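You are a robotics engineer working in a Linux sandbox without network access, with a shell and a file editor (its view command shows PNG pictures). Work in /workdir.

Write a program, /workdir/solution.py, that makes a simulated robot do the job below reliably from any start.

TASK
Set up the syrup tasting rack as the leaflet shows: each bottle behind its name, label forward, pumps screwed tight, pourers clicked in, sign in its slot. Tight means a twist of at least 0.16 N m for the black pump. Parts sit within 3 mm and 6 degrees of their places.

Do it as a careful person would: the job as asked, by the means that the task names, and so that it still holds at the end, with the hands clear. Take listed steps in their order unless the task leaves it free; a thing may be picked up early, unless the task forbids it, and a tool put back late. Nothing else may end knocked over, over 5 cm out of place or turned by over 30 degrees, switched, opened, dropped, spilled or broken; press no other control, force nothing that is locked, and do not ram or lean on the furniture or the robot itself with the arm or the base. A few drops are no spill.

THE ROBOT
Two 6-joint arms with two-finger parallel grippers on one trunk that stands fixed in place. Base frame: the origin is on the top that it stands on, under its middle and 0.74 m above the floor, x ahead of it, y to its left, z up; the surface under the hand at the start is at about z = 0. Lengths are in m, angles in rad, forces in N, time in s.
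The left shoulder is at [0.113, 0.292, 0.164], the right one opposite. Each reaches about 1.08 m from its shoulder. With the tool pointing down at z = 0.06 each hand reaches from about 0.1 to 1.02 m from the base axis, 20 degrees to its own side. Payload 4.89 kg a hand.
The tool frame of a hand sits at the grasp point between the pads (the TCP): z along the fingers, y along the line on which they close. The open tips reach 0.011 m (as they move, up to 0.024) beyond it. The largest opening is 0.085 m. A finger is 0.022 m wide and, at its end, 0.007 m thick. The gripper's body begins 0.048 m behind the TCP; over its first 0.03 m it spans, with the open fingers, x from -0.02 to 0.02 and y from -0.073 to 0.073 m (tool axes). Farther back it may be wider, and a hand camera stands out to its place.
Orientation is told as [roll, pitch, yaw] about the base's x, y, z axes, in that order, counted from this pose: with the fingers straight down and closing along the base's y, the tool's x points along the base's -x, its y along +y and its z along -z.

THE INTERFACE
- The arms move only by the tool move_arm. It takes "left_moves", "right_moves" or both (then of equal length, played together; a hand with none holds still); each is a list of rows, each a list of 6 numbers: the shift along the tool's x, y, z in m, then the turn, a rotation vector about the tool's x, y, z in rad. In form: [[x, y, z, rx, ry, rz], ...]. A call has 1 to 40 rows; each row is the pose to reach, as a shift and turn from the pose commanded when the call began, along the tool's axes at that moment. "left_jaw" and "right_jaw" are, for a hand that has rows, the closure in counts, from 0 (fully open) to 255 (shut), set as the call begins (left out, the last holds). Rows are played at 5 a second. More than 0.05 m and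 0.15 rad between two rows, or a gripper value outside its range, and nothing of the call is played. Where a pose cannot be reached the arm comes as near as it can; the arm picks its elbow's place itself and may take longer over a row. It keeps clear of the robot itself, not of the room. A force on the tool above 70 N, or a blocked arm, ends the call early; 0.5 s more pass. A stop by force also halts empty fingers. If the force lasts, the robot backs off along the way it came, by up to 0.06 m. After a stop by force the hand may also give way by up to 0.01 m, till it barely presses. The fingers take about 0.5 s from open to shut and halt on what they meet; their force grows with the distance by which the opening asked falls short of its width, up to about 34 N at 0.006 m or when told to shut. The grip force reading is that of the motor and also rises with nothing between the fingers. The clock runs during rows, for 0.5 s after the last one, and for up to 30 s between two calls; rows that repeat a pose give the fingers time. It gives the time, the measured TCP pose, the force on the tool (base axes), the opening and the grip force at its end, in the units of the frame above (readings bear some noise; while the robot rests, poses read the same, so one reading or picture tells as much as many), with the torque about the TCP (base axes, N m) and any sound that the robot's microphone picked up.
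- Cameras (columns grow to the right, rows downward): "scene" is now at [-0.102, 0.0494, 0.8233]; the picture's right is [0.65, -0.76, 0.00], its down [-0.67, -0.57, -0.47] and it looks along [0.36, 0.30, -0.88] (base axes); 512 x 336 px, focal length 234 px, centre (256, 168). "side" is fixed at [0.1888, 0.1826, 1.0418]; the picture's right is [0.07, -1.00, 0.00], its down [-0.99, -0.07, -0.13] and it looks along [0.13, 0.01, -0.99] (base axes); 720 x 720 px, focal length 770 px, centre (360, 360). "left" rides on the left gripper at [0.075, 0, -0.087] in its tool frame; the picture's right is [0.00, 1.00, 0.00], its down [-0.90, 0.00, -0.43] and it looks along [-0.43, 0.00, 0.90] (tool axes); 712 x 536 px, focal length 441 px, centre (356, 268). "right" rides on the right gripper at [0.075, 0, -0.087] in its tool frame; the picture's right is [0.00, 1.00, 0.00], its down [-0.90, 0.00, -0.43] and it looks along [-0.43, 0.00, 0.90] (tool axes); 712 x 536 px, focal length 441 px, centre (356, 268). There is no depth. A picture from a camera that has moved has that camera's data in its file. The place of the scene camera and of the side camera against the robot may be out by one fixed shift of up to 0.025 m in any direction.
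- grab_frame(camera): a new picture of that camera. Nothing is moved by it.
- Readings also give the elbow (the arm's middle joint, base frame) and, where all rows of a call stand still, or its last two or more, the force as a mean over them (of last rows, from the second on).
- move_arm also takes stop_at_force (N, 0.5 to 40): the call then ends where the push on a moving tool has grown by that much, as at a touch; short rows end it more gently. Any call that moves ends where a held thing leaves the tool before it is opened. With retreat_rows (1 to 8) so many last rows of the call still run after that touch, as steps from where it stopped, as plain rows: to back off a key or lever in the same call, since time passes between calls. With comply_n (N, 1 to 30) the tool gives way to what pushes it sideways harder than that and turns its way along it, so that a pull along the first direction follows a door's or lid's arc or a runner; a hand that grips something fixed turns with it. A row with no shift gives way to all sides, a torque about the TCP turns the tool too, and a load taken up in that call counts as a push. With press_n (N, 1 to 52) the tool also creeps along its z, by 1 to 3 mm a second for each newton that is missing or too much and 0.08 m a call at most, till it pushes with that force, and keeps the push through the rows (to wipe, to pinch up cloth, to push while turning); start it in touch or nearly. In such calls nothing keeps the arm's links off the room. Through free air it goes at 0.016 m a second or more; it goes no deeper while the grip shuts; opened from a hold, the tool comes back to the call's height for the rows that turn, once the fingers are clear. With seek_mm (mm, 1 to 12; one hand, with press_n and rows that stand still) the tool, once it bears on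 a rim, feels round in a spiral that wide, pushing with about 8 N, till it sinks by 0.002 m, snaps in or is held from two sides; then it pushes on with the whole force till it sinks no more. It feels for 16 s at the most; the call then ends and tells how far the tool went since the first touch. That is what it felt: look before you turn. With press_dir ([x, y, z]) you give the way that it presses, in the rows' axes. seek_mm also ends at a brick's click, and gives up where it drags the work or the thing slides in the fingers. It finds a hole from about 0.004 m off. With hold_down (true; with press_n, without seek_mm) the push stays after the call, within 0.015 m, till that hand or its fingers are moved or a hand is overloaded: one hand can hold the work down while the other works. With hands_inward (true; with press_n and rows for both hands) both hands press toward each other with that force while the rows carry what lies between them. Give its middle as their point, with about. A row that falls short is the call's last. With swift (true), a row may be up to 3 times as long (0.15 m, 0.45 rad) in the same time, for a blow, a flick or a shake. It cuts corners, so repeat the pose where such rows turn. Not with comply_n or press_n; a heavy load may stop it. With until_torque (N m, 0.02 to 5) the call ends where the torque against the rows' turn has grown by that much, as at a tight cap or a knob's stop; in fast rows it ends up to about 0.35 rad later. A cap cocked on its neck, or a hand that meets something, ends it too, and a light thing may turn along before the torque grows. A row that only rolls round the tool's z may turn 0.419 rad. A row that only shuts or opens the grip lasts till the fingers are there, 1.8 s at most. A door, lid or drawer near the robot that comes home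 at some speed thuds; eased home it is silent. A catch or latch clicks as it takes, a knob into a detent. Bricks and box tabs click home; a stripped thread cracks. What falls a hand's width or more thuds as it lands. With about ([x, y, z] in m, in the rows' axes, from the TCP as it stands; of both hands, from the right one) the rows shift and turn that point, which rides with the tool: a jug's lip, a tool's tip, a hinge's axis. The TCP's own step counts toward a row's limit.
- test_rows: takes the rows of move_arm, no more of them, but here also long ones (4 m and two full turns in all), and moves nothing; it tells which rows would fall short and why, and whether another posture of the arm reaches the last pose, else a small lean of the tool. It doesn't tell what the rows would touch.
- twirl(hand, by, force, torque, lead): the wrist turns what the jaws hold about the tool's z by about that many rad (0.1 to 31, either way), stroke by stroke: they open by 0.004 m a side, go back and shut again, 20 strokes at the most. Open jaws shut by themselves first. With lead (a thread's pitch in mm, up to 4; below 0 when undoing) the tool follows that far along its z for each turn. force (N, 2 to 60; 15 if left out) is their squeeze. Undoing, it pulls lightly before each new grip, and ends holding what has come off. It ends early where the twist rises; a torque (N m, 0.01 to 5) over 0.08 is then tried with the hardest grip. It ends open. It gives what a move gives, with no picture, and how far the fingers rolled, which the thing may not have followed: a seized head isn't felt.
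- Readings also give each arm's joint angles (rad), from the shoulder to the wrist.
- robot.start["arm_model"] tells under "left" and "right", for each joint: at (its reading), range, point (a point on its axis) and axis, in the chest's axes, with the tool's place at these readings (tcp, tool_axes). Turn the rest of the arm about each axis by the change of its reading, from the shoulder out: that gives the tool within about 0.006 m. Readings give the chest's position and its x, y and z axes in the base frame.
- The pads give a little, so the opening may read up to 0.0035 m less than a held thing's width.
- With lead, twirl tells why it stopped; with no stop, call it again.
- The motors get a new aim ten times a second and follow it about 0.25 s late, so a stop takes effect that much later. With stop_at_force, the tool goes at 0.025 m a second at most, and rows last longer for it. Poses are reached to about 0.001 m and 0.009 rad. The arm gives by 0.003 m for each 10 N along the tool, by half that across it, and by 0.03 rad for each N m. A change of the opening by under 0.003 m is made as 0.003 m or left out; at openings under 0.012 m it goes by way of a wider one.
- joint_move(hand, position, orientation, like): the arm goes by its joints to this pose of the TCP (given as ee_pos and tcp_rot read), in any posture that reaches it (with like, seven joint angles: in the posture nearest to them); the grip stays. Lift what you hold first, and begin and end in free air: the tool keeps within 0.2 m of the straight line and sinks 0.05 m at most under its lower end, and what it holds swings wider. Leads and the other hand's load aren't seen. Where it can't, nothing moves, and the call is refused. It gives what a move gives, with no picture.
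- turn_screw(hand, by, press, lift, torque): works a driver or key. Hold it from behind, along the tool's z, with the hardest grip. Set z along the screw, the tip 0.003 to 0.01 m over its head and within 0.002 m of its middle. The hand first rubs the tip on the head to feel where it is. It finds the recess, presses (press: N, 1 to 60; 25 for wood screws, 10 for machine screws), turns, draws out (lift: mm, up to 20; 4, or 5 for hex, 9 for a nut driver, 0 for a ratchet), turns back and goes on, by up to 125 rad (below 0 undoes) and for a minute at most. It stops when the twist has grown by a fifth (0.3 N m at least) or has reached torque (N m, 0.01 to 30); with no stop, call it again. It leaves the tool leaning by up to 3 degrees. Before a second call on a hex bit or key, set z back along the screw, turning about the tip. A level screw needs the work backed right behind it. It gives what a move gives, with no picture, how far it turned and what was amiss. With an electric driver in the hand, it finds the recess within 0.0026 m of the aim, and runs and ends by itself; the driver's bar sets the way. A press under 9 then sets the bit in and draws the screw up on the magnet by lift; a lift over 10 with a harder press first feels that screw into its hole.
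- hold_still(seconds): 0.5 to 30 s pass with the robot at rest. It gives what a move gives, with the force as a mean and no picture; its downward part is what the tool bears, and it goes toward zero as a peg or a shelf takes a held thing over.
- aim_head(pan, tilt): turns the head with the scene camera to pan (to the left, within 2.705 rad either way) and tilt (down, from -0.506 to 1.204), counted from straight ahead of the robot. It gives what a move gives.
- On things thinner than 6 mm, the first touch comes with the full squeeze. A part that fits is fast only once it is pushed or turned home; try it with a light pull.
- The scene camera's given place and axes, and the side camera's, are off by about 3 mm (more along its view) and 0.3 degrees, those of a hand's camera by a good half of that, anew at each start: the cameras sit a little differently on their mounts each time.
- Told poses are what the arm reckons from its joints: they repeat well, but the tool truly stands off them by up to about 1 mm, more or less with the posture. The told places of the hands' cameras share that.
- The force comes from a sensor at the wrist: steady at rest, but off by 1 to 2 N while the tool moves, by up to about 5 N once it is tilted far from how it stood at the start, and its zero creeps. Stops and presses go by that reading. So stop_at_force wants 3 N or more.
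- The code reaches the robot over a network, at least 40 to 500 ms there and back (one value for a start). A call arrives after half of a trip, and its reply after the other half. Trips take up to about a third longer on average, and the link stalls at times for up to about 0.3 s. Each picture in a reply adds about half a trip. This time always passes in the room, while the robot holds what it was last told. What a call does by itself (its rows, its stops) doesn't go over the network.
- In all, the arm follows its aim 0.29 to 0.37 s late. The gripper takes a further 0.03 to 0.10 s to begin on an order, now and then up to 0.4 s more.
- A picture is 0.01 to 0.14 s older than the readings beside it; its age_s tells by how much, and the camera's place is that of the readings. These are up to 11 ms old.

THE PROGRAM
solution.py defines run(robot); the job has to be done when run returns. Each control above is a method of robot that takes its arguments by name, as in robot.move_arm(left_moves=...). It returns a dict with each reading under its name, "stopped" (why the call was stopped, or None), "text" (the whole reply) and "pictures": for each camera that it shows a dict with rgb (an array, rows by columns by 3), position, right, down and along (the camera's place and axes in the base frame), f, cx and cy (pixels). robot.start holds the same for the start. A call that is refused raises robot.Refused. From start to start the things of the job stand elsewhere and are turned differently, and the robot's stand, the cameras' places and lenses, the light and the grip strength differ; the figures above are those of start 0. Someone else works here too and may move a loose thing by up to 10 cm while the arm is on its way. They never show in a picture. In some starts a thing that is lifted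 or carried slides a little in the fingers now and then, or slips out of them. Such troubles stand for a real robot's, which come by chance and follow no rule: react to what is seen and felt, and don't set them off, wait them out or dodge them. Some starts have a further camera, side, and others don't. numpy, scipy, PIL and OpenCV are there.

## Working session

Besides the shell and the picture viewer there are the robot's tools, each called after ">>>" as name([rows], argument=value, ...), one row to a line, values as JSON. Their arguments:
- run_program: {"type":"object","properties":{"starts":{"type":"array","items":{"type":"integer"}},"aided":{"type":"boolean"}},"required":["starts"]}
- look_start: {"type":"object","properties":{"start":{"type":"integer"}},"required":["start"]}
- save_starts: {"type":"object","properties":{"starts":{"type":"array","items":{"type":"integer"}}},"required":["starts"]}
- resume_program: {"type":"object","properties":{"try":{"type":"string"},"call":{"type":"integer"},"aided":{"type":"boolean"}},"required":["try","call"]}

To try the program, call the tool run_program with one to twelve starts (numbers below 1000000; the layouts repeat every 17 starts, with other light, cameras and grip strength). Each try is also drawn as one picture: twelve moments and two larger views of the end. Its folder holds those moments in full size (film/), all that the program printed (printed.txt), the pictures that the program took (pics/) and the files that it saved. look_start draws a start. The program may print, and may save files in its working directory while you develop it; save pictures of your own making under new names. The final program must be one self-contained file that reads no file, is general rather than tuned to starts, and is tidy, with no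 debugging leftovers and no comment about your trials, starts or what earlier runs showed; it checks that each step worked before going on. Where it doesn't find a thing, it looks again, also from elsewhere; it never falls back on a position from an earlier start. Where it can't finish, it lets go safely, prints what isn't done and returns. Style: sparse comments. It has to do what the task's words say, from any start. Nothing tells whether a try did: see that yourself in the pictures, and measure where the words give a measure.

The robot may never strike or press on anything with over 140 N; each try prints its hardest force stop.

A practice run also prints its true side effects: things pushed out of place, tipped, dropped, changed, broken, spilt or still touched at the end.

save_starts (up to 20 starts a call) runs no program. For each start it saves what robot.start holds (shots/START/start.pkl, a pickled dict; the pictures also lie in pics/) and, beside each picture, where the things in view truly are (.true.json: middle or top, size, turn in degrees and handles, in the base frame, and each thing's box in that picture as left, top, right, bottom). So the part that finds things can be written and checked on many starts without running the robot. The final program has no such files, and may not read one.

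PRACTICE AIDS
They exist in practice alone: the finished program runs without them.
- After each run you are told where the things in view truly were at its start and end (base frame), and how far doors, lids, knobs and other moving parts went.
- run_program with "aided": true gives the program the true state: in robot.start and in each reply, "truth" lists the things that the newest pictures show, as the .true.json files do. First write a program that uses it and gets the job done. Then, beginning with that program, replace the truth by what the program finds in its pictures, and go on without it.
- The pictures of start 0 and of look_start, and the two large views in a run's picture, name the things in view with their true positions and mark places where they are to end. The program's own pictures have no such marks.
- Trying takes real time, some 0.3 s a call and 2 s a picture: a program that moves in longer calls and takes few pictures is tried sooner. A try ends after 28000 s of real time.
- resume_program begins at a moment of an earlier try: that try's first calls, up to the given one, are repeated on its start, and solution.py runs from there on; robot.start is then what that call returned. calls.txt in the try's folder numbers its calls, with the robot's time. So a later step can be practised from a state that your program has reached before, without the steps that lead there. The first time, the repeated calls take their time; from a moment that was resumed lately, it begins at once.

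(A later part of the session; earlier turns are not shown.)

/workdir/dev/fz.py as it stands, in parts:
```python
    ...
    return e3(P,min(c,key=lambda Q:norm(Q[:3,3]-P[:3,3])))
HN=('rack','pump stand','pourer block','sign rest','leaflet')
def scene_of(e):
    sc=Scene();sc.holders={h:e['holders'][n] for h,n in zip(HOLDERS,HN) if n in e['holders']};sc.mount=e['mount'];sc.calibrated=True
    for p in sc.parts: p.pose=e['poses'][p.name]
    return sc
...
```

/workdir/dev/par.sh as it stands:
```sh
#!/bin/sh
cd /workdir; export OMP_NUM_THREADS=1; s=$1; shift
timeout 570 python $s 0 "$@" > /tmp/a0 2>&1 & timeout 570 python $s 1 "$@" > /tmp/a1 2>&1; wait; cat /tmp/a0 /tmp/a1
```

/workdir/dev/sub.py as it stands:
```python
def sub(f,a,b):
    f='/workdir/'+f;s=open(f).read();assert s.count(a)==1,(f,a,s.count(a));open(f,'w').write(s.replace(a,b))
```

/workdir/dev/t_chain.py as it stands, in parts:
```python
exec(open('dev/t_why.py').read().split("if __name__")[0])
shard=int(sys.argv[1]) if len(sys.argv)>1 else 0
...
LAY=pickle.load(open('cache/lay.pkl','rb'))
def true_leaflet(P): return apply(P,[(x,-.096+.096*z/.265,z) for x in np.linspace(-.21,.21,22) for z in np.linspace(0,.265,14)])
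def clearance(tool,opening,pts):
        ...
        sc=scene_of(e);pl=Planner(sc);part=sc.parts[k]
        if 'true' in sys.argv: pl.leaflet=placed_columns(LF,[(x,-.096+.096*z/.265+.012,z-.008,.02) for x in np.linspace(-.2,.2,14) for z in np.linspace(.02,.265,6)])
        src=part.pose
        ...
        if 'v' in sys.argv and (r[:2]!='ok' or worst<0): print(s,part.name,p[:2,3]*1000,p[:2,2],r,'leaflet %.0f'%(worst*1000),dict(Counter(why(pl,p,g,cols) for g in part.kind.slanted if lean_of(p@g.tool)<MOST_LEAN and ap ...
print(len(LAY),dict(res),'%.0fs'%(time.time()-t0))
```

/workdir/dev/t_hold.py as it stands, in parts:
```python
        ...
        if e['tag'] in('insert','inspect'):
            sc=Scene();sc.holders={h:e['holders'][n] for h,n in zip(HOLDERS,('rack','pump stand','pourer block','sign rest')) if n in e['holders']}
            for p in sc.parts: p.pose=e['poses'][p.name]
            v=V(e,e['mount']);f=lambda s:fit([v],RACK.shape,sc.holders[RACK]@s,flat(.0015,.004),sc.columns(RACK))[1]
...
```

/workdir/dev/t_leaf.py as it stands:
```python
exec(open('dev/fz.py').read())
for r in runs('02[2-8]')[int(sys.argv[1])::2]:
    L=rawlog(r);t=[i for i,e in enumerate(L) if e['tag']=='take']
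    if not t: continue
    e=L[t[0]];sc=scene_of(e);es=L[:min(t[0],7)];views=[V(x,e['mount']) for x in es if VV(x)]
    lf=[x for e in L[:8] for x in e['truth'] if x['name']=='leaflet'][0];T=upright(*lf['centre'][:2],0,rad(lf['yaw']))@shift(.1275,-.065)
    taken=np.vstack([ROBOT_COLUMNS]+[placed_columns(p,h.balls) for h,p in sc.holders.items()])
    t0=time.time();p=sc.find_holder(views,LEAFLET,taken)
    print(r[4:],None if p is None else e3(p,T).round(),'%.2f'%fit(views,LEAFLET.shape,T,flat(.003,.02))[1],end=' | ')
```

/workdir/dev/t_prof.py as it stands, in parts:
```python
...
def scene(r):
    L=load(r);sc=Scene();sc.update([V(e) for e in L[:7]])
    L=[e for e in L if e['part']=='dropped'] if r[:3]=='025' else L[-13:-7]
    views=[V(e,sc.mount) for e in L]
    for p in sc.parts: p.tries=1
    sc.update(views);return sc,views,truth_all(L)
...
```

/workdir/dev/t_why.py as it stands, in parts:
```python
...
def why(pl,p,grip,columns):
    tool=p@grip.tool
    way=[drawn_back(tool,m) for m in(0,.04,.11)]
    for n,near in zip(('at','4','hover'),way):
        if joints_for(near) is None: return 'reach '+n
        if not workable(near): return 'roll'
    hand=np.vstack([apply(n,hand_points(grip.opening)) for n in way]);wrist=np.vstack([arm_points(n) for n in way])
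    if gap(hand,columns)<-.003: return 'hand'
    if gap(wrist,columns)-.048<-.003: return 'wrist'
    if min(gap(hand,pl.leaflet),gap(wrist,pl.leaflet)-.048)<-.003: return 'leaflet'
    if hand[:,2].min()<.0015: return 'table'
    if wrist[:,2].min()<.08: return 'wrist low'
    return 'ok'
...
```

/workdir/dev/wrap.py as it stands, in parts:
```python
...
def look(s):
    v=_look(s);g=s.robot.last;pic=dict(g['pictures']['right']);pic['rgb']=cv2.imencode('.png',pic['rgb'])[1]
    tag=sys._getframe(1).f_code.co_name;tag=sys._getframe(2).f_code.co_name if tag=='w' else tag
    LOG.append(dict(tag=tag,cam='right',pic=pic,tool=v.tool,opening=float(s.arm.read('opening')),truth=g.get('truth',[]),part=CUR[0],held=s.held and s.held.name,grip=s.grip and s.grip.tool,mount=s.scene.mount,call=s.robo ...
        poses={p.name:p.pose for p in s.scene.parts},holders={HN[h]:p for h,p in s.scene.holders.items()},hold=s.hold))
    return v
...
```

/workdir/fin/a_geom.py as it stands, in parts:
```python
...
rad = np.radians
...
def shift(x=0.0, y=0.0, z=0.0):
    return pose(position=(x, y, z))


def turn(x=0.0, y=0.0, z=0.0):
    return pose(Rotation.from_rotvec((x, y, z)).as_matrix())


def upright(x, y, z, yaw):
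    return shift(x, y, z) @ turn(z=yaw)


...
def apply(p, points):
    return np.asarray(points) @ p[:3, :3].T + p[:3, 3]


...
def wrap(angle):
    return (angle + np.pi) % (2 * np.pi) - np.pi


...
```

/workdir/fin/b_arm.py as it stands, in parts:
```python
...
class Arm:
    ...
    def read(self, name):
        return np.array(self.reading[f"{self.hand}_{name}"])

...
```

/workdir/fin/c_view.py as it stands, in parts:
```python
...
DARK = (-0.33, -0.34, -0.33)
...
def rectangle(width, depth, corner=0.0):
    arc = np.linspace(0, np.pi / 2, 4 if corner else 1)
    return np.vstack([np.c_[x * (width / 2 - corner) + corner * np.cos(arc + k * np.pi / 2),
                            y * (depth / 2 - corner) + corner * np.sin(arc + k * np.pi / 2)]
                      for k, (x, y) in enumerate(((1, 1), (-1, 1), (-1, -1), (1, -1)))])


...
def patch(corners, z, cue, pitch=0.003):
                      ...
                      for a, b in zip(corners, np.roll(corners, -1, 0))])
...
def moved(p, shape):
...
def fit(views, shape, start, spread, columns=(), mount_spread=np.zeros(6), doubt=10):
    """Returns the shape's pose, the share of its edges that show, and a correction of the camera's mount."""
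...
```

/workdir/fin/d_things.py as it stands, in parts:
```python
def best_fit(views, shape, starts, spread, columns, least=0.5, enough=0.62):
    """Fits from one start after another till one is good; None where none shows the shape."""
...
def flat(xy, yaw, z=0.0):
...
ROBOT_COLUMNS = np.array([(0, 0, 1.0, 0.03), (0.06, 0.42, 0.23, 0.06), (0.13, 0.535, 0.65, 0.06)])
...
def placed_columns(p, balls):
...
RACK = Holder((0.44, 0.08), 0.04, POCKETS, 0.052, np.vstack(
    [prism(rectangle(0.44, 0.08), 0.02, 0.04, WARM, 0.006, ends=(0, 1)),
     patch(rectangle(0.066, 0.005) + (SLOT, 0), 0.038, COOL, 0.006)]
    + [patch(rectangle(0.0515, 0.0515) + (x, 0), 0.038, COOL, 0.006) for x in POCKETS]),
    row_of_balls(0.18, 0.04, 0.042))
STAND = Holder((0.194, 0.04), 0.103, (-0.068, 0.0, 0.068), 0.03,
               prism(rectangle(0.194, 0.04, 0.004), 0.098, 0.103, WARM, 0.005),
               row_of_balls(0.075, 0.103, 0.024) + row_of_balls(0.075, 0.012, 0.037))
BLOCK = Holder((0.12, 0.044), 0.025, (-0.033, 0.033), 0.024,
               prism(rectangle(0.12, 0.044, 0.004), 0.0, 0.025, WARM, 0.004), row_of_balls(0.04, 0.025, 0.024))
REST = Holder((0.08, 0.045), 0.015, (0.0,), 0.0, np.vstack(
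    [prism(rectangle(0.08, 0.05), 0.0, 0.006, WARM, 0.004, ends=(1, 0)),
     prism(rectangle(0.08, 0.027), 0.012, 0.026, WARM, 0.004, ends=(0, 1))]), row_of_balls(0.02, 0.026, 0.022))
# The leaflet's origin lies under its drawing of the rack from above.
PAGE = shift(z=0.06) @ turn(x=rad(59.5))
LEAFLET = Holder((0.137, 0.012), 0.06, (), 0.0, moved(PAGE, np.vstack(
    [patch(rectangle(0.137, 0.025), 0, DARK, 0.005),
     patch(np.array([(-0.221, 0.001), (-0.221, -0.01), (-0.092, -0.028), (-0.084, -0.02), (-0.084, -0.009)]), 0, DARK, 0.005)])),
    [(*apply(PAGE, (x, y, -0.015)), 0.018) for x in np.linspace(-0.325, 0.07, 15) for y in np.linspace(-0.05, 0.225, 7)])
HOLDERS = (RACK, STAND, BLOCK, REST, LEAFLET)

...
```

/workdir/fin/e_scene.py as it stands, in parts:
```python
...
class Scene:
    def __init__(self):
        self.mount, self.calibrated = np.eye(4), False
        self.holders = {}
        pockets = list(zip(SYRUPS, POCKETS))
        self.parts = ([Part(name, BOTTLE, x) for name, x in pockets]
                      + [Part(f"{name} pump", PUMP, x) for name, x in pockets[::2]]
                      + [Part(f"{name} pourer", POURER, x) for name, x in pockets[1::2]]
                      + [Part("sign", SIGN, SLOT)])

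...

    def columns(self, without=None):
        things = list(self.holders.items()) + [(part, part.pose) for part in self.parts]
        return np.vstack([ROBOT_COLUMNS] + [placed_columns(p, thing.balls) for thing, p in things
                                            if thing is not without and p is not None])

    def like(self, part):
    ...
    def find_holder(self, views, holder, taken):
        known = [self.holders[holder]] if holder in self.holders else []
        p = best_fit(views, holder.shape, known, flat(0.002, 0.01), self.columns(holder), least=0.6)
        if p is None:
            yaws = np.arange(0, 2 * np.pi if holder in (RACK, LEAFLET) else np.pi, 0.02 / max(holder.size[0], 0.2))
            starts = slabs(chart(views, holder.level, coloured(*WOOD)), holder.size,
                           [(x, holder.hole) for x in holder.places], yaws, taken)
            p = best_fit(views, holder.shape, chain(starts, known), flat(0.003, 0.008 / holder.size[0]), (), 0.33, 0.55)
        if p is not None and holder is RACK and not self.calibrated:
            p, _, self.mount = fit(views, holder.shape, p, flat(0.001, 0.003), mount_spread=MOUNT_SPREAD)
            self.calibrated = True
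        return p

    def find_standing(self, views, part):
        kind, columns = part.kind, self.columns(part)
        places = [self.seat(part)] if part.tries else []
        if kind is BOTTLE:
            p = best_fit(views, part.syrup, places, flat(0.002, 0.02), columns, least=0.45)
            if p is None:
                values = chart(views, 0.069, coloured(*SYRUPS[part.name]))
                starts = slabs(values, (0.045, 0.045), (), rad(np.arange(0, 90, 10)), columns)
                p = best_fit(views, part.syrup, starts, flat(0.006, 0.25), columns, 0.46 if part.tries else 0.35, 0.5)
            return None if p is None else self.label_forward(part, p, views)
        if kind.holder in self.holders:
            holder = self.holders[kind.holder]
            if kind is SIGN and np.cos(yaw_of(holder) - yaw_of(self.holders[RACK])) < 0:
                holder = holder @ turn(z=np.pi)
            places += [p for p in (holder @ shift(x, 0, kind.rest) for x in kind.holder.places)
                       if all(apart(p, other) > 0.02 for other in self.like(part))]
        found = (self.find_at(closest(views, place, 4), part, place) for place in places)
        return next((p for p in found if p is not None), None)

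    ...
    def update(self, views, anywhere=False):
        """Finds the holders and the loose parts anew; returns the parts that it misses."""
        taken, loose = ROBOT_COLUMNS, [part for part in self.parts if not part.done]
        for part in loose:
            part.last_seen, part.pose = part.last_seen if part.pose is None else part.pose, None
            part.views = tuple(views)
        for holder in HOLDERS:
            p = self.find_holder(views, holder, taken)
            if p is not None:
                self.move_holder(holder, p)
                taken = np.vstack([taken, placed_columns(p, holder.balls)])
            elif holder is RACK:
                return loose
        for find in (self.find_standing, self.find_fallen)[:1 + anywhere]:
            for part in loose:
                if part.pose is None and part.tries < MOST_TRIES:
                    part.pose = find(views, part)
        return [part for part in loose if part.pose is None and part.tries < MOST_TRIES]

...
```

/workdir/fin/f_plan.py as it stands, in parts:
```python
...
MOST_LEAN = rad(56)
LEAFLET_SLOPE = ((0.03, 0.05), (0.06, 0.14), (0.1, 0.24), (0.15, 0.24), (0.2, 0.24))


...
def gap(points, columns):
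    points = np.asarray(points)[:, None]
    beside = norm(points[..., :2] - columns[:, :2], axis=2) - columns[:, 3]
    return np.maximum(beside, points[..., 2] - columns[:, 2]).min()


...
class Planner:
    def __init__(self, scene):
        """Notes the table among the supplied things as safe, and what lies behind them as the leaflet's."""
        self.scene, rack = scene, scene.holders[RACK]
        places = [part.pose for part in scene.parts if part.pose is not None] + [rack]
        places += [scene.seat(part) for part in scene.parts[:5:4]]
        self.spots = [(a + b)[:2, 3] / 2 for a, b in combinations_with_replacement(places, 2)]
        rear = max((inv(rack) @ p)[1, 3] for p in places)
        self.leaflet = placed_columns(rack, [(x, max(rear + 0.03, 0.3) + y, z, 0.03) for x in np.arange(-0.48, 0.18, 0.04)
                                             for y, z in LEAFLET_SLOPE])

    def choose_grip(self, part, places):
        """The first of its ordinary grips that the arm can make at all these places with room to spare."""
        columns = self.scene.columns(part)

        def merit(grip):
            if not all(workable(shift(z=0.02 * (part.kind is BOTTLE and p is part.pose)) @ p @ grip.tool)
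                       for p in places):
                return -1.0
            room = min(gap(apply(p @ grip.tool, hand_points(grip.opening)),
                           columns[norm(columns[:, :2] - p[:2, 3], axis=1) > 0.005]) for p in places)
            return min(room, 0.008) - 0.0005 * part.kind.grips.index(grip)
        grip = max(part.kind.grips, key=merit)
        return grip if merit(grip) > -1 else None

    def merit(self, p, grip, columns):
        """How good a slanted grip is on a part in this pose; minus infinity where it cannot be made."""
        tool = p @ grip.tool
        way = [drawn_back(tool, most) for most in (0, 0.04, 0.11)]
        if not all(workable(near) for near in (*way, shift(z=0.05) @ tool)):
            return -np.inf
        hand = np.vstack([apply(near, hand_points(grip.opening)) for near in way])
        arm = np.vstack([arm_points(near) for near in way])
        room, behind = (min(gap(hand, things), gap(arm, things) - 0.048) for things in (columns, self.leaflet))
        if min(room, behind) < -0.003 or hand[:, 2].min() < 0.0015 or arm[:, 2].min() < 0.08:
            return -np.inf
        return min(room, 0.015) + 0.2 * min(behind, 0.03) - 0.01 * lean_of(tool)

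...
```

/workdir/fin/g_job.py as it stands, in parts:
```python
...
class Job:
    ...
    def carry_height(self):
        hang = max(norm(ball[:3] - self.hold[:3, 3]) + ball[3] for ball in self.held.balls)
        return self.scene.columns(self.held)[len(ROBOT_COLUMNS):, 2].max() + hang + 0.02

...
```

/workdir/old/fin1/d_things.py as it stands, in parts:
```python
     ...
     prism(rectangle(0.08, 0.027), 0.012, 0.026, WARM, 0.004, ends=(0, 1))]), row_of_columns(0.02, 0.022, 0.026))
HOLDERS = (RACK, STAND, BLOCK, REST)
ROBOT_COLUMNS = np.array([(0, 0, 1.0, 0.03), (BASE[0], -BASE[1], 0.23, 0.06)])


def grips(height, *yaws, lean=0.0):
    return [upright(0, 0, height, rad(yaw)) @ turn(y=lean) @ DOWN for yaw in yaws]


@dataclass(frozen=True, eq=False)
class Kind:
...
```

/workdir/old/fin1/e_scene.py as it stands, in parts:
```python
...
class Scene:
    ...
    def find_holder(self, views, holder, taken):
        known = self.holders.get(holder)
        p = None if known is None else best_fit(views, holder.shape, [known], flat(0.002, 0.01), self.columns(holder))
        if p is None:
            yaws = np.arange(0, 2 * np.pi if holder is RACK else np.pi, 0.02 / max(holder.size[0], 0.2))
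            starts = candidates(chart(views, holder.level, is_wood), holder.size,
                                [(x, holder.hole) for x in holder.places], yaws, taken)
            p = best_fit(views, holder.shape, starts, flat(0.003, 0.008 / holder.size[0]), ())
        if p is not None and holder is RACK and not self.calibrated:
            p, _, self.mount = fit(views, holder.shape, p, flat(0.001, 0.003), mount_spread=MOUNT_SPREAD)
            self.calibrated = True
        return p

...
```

```bash
cd /workdir && cat > /tmp/p.py <<'E'
exec(open('dev/sub.py').read())
s=open('fin/d_things.py').read();a=s.index("# The leaflet's origin");b=s.index("HOLDERS = (RACK")
s=s[:a]+'''HOLDERS = (RACK, STAND, BLOCK, REST)

PAGE = turn(x=rad(59.5))
LEAFLET_PRINT = moved(PAGE, np.vstack([
    patch(rectangle(0.137, 0.025) + (0.1275, 0.0695), 0, DARK, 0.005),
    patch(np.array([(-0.093, 0.07), (-0.093, 0.059), (0.036, 0.041), (0.044, 0.05), (0.044, 0.06)]), 0, DARK, 0.005)]))
LEAFLET_BALLS = [(*apply(PAGE, (x, y, -0.015)), 0.018)
                 for x in np.linspace(-0.197, 0.197, 15) for y in np.linspace(0.02, 0.295, 7)]
'''+s[b:].split('\n',1)[1]
open('fin/d_things.py','w').write(s)
sub('fin/e_scene.py','''2 * np.pi if holder in (RACK, LEAFLET) else np.pi''','''2 * np.pi if holder is RACK else np.pi''')
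sub('fin/e_scene.py','''        self.holders = {}
''','''        self.holders, self.leaflet = {}, None
''')
sub('fin/e_scene.py','''    def find_standing(self''','''    def find_leaflet(self, views):
        """The middle of the leaflet's foot, sought behind the rack."""
        known = [] if self.leaflet is None else [self.leaflet]
        starts = [self.holders[RACK] @ upright(x, y, 0, yaw) for yaw in (0, 0.17, -0.17, 0.34)
                  for y in (0.36, 0.32, 0.4) for x in np.arange(-0.3, 0.03, 0.04)]
        return best_fit(views, LEAFLET_PRINT, known + starts, flat(0.014, 0.06), (), least=0.66, enough=0.72)

    def find_standing(self''')
sub('dev/fz.py',"'sign rest','leaflet')\n","'sign rest')\n")
sub('dev/wrap.py',"'sign rest','leaflet')","'sign rest')")
sub('dev/t_leaf.py',"@shift(.1275,-.065)","@shift(0,-.1)")
sub('dev/t_leaf.py',"sc.find_holder(views,LEAFLET,taken)","sc.find_leaflet(views)")
sub('dev/t_leaf.py',"""'%.2f'%fit(views,LEAFLET.shape,T,flat(.003,.02))[1]""","""'%.0fs'%(time.time()-t0)""")
E
python /tmp/p.py; dev/par.sh dev/t_leaf.py
```

```text
start111 [-1.  3. -0.] 4s | start113 [-1.  2.  0.] 1s | start115 [-41.   4.  -1.] 2s | start117 [-1.  2.  0.] 0s | start119 [-1.  2.  0.] 1s | start121 [-2.  2. -0.] 0s | start123 [-4.  0. -0.] 0s | start125 [-2.  3. -0.] 2s | start127 [-10.   2.  -0.] 0s | start114 [-0.  2. -0.] 1s | start129 [-10.   3.  -1.] 3s | start131 [-3.  1. -0.] 1s | start133 [-1.  1.  0.] 1s | start135 [-2.  2. -0.] 3s | start137 [-2.  1. -0.] 1s | start139 [-2.  1. -0.] 6s | start141 [-2.  1.  0.] 6s | start143 [-3.  2.  0.] 1s | start145 [-0.  1. -0.] 3s | start147 [-1.  1. -0.] 1s | start112 [-3.  2. -1.] 3s | start114 [-0.  2. -0.] 1s | start116 [-2.  1.  0.] 0s | start118 [-1.  2. -0.] 3s | start120 [-2.  1.  0.] 2s | start122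 [-10.   2.  -1.] 6s | start124 [-9.  2. -1.] 1s | start126 [-2.  3. -0.] 1s | start128 [-1.  2. -0.] 3s | start115 [-1.  2.  0.] 2s | start130 [-2.  2. -0.] 2s | start132 [-1.  1.  1.] 2s | start134 [-1.  2.  0.] 0s | start136 [-0.  2.  0.] 1s | start138 [-2.  2. -0.] 0s | start140 [-3.  2. -1.] 0s | start142 [-1.  1. -0.] 7s | start144 [-1.  3. -0.] 0s | start146 [-2.  2. -0.] 5s | start148 [-3.  2.  0.] 1s | 
```

```bash
cd /workdir && cat > /tmp/p.py <<'E'
exec(open('dev/sub.py').read())
sub('fin/e_scene.py','least=0.66, enough=0.72','least=0.66, enough=0.79')
sub('fin/e_scene.py','''    def columns(self, without=None):
        things = list(self.holders.items()) + [(part, part.pose) for part in self.parts]
        return np.vstack([ROBOT_COLUMNS] + [placed_columns(p, thing.balls) for thing, p in things
                                            if thing is not without and p is not None])
''','''    def clutter(self, without):
        things = list(self.holders.items()) + [(part, part.pose) for part in self.parts]
        return [placed_columns(p, thing.balls) for thing, p in things if thing is not without and p is not None]

    def columns(self, without=None):
        leaflet = [] if self.leaflet is None else [placed_columns(self.leaflet, LEAFLET_BALLS)]
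        return np.vstack([ROBOT_COLUMNS] + leaflet + self.clutter(without))
''')
sub('fin/e_scene.py','''                return loose
''','''                return loose
        self.leaflet = self.find_leaflet(views)
''')
sub('fin/g_job.py','''self.scene.columns(self.held)[len(ROBOT_COLUMNS):, 2].max()''','''np.vstack(self.scene.clutter(self.held))[:, 2].max()''')
s=open('fin/f_plan.py').read()
a=s.index("        rear = max(");b=s.index("\n    def choose_grip");s=s[:a]+s[b:]
s=s.replace('''LEAFLET_SLOPE = ((0.03, 0.05), (0.06, 0.14), (0.1, 0.24), (0.15, 0.24), (0.2, 0.24))
''','')
s=s.replace('''"""Notes the table among the supplied things as safe, and what lies behind them as the leaflet's."""
        self.scene, rack = scene, scene.holders[RACK]
        places = [part.pose for part in scene.parts if part.pose is not None] + [rack]
''','''"""Notes spots among the supplied things, where there is sure to be table."""
        self.scene = scene
        places = [part.pose for part in scene.parts if part.pose is not None] + [scene.holders[RACK]]
''')
s=s.replace('''        room, behind = (min(gap(hand, things), gap(arm, things) - 0.048) for things in (columns, self.leaflet))
        if min(room, behind) < -0.003 or''','''        room = min(gap(hand, columns), gap(arm, columns) - 0.048)
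        if room < -0.003 or''').replace(" + 0.2 * min(behind, 0.03)","")
s=s.replace('''    return np.maximum(beside, points[..., 2] - columns[:, 2]).min()
''','''    above = points[..., 2] - columns[:, 2]
    return np.where(np.minimum(beside, above) > 0, np.hypot(beside, above), np.maximum(beside, above)).min()
''')
open('fin/f_plan.py','w').write(s)
sub('dev/t_why.py',"""    if min(gap(hand,pl.leaflet),gap(wrist,pl.leaflet)-.048)<-.003: return 'leaflet'\n""","")
s=open('dev/t_chain.py').read();a=s.index("        if 'true' in");b=s.index("\n",a);s=s[:a]+"        sc.leaflet=LF@shift(y=-.1)"+s[b:]
s=s.replace("(x,-.096+.096*z/.265,z)","(x,-.1+.156*z/.265,z)");open('dev/t_chain.py','w').write(s)
sub('dev/wrap.py',"hold=s.hold))","hold=s.hold,leaflet=s.scene.leaflet))")
sub('dev/fz.py',"sc.calibrated=True","sc.calibrated=True;sc.leaflet=e.get('leaflet')")
E
python /tmp/p.py; dev/par.sh dev/t_chain.py v| cut -c1-200
```

```text
0 rose [354.4 336.2] [-0.4  0.9] none0 leaflet 9000 {'hand': 18, 'reach at': 12, 'reach hover': 4}
2 mango [408.7 142.5] [ 0.6 -0.8] none0 leaflet 9000 {'wrist': 2, 'reach hover': 8, 'hand': 24}
8 mango [336.7 177.5] [-0.8 -0.6] none0 leaflet 9000 {'hand': 32, 'roll': 2}
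11 blueberry [496.8 474.3] [0.8 0.6] none0 leaflet 9000 {'reach at': 28, 'wrist': 6}
14 mango [364.3 211.3] [-0. -1.] none0 leaflet 9000 {'hand': 23, 'wrist': 4, 'table': 3, 'reach hover': 2, 'roll': 2}
17 {'none0': 5, 'hit': np.int64(0), 'ok2': 36, 'ok1': 2} 101s
4 blueberry [416.8 423.4] [-0.5  0.8] none0 leaflet 9000 {'hand': 14, 'reach at': 18, 'reach hover': 2}
7 mango [316.9 294. ] [0.3 1. ] none0 leaflet 9000 {'reach at': 10, 'hand': 19, 'roll': 1, 'table': 2, 'wrist': 2}
15 rose [415.1 268.9] [-1.  -0.3] none0 leaflet 9000 {'hand': 15, 'wrist': 6, 'reach hover': 4, 'reach 4': 2, 'table': 2, 'reach at': 4, 'roll': 1}
15 mango [369.  233.5] [0.5 0.9] none0 leaflet 9000 {'reach at': 8, 'hand': 14, 'roll': 5, 'table': 4, 'wrist': 3}
17 {'ok2': 33, 'hit': np.int64(0), 'ok1': 5, 'none0': 4} 95s
```

```bash
cd /workdir && ls && ls fin dev && cat build.sh && wc -l fin/*.py && cat dev/x_drop.py dev/x_bot.py dev/wrap.py
```

```text
__pycache__
build.sh
cache
dev
fin
old
pics
runs
shots
solution.py
src
start0
v
dev:
aid1.py
aid2.py
aid3.py
base.py
cache.py
common.py
drop_set.py
e2.py
e3.py
e4.py
e5.py
e6.py
evs.sh
fall.py
fall2.py
first.py
fz.py
hold_set.py
kin.py
layouts.py
lg.py
meas.py
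moves.py
n1.py
p1.py
par.sh
pourer_set.py
rec.sh
sub.py
surv.py
t_chain.py
t_fal.py
t_fall.py
t_hold.py
t_kin.py
t_leaf.py
t_one.py
t_pl.py
t_plan.py
t_prof.py
t_re.py
t_sign.py
t_surv.py
t_whole.py
t_why.py
tile.py
tp.py
vz.py
wrap.py
x_bot.py
x_drop.py
x_twist.py

fin:
a_geom.py
b_arm.py
c_view.py
d_things.py
e_scene.py
f_plan.py
g_job.py
#!/bin/sh
cd /workdir; cat fin/[a-z]_*.py $1 > solution.py && python -c "exec(open('solution.py').read())" && wc -l solution.py
   73 fin/a_geom.py
  164 fin/b_arm.py
  200 fin/c_view.py
  316 fin/d_things.py
  169 fin/e_scene.py
  116 fin/f_plan.py
  302 fin/g_job.py
 1340 total

# ---- injected drops: CHOOSE names parts dropped once in their first carry; WANTED tells which parts are worked on
_insert=Job.insert;DROP={};RNG=[None]
def insert(s,part):
    if DROP.get(part.name):
        DROP[part.name]-=1;a=s.arm;rng=RNG[0];h=s.carry_height();u=rng.random()
        if u<.85:
            a.rise(a.aim[2,3]+rng.uniform(.1,1)*(h-a.aim[2,3]));d=rng.normal(size=2);d*=.03/norm(d)
        else:
            g=s.scene.seat(part)[:3,3];f=rng.uniform(.1,.6)
            a.rise(h);d=(g-a.aim[:3,3])[:2];a.line(shift(*(d*f))@a.aim);d*=.03/norm(d)
        ev('DROP',part.name,a.aim[:3,3]*1000)
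        if part.kind is BOTTLE: a.play([eased(shift(*(d*k),.01)@a.aim) for k in (-.5,-1,-1,-1)])
        a.play([eased(shift(*(d*k))@a.aim) for k in (.5,1.5,2.5)] if part.kind is BOTTLE else [a.aim]*3,.05)
        raise Trouble('injected')
    _insert(s,part)
Job.insert=insert
_next=Scene.next_part
def next_part(s):
    if RNG[0] is None:
        RNG[0]=rng=np.random.default_rng(int(abs(s.parts[0].pose[0,3])*1e7)%100000)
        for n in CHOOSE(s.parts,rng): DROP[n]=1
    every=s.parts;s.parts=[p for p in every if p.kind is BOTTLE or WANTED(p)]
    part=_next(s);s.parts=every
    return part if any(WANTED(p) and not p.done and p.tries<MOST_TRIES for p in every) else None
Scene.next_part=next_part
_print=print
def print(*a,**k):
    if not str(a[0]).startswith('Not done'): _print(*a,**k)
    else: _print('Left:',[p.name for p in JOB[0].scene.parts if WANTED(p) and not p.done])
def CHOOSE(P,rng):
    B=sorted(P[:5],key=lambda p:distance(p.pose));return [B[rng.integers(3)].name,B[3+rng.integers(2)].name]
def WANTED(p): return p.kind is BOTTLE


# ======== dev only
import pickle,sys,traceback,time as _time
def truth_pose(t):
    n=t['name'];c=t['centre'];P=upright(*c,rad(t['yaw']))
    if 'bottle' in n: return P@shift(z=-0.056)
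    if n=='black pump': return P@shift(0,0.014,0.0195)
    if n=='steel pourer': return P@shift(0,0.0015,-0.020)
    if n=='tasting sign': return P@shift(z=-0.055)
    return at_height(P,0)
HN=dict(zip(HOLDERS,('rack','pump stand','pourer block','sign rest')));LOG=[];EV=[];JOB=[None]
np.set_printoptions(precision=1,suppress=True,linewidth=170)
def ev(*a):
    EV.append('%6.1f '%JOB[0].arm.reading['time']+' '.join(str(x) for x in a))
class Spy:
    def __init__(s,r): s.r=r;s.n=0
    def __getattr__(s,k):
        v=getattr(s.r,k)
        if not callable(v) or k=='Refused': return v
        def f(**kw):
            s.n+=1;o=v(**kw)
            if k=='grab_frame': s.last=o
            elif JOB[0] is not None:
                h=[l for l in o['text'].splitlines() if l.startswith('heard')]
                if h or o.get('stopped'): ev('   call',s.n,k,(o.get('stopped') or '')[:70],h,np.array(o['right_ee_pos'])*1000,o['right_contact_force'])
            return o
        return f
_look=Job.look
def look(s):
    v=_look(s);g=s.robot.last;pic=dict(g['pictures']['right']);pic['rgb']=cv2.imencode('.png',pic['rgb'])[1]
    tag=sys._getframe(1).f_code.co_name;tag=sys._getframe(2).f_code.co_name if tag=='w' else tag
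    LOG.append(dict(tag=tag,cam='right',pic=pic,tool=v.tool,opening=float(s.arm.read('opening')),truth=g.get('truth',[]),part=CUR[0],held=s.held and s.held.name,grip=s.grip and s.grip.tool,mount=s.scene.mount,call=s.robot.n,
        poses={p.name:p.pose for p in s.scene.parts},holders={HN[h]:p for h,p in s.scene.holders.items()},hold=s.hold,leaflet=s.scene.leaflet))
    return v
Job.look=look;CUR=[None]
def terr(part):
    n={BOTTLE:part.name,PUMP:'black pump',POURER:'steel pourer',SIGN:'tasting sign'}[part.kind]
    c=[t for t in LOG[-1]['truth'] if n in t['name']]
    if not c or part.pose is None: return None
    t=min(c,key=lambda t:norm(truth_pose(t)[:3,3]-part.pose[:3,3]));d=as_row(inv(truth_pose(t))@part.pose);return np.r_[d[:3]*1000,np.degrees(d[5]),t['tilt']]
def mm(r): return np.r_[r[:3]*1000,np.degrees(r[3:])]
def spy(cls,name,after):
    f=getattr(cls,name)
    def w(s,*a,**k):
        try: r=f(s,*a,**k)
        except Trouble as e: ev(name,'raised',e);raise
        after(s,r,*a);return r
    setattr(cls,name,w)
_do=Job.do
def do(s,part): CUR[0]=part.name;ev('==',part.name,'call',s.robot.n);_do(s,part)
Job.do=do
_init=Job.__init__
def init(s,r): _init(s,r);JOB[0]=s
Job.__init__=init
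spy(Scene,'update',lambda s,r,*a:ev('update',len(s.holders),'missing',[p.name for p in r],'fallen',[(p.name,p.pose[:3,3]*1000,p.pose[:3,2]) for p in s.parts if p.pose is not None and not p.standing],'pic',len(LOG)-1))
spy(Scene,'recheck',lambda s,r,p,v:ev('recheck',r,terr(p),'pic',len(LOG)-1))
spy(Job,'check_hold',lambda s,r,v:ev('hold',mm(as_row(inv(s.hold)@s.grip.tool)),terr(s.held),'pic',len(LOG)-1))
_mh=Scene.move_holder
def mh(s,h,p):
    if h is RACK and h in s.holders and JOB[0]: ev('rack',mm(as_row(inv(s.holders[h])@p))[[0,1,5]])
    _mh(s,h,p)
Scene.move_holder=mh
spy(Job,'lower',lambda s,r,g,*a:ev('lower',r,mm(as_row(inv(g)@s.held.pose))))
spy(Job,'inspect',lambda s,r,p:ev('inspect',mm(r)[[0,1,2,5]]))
spy(Planner,'plan',lambda s,r,p:r[1] is not None and ev('plan grip',mm(as_row(r[0].tool@DOWN)),'lean',int(np.degrees(lean_of(p.pose@r[0].tool))),int(np.degrees(lean_of(r[1]@r[0].tool))),'goal',r[1][:3,3]*1000,int(np.degrees(tilt_of(r[1])))))
spy(Job,'take',lambda *a:0)
spy(Job,'screw',lambda s,r,p:ev('screwed'))
_run=run
def run(robot):
    try: _run(Spy(robot))
    except Exception: traceback.print_exc(file=sys.stdout)
    finally:
        pickle.dump(LOG,open('log.pkl','wb'));open('events.txt','w').write('\n'.join(EV)+'\n')
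        if JOB[0]: print('t',JOB[0].arm.reading['time'],'calls',JOB[0].robot.n,'pics',len(LOG),'failed lowers',sum('lower False' in e for e in EV))
```

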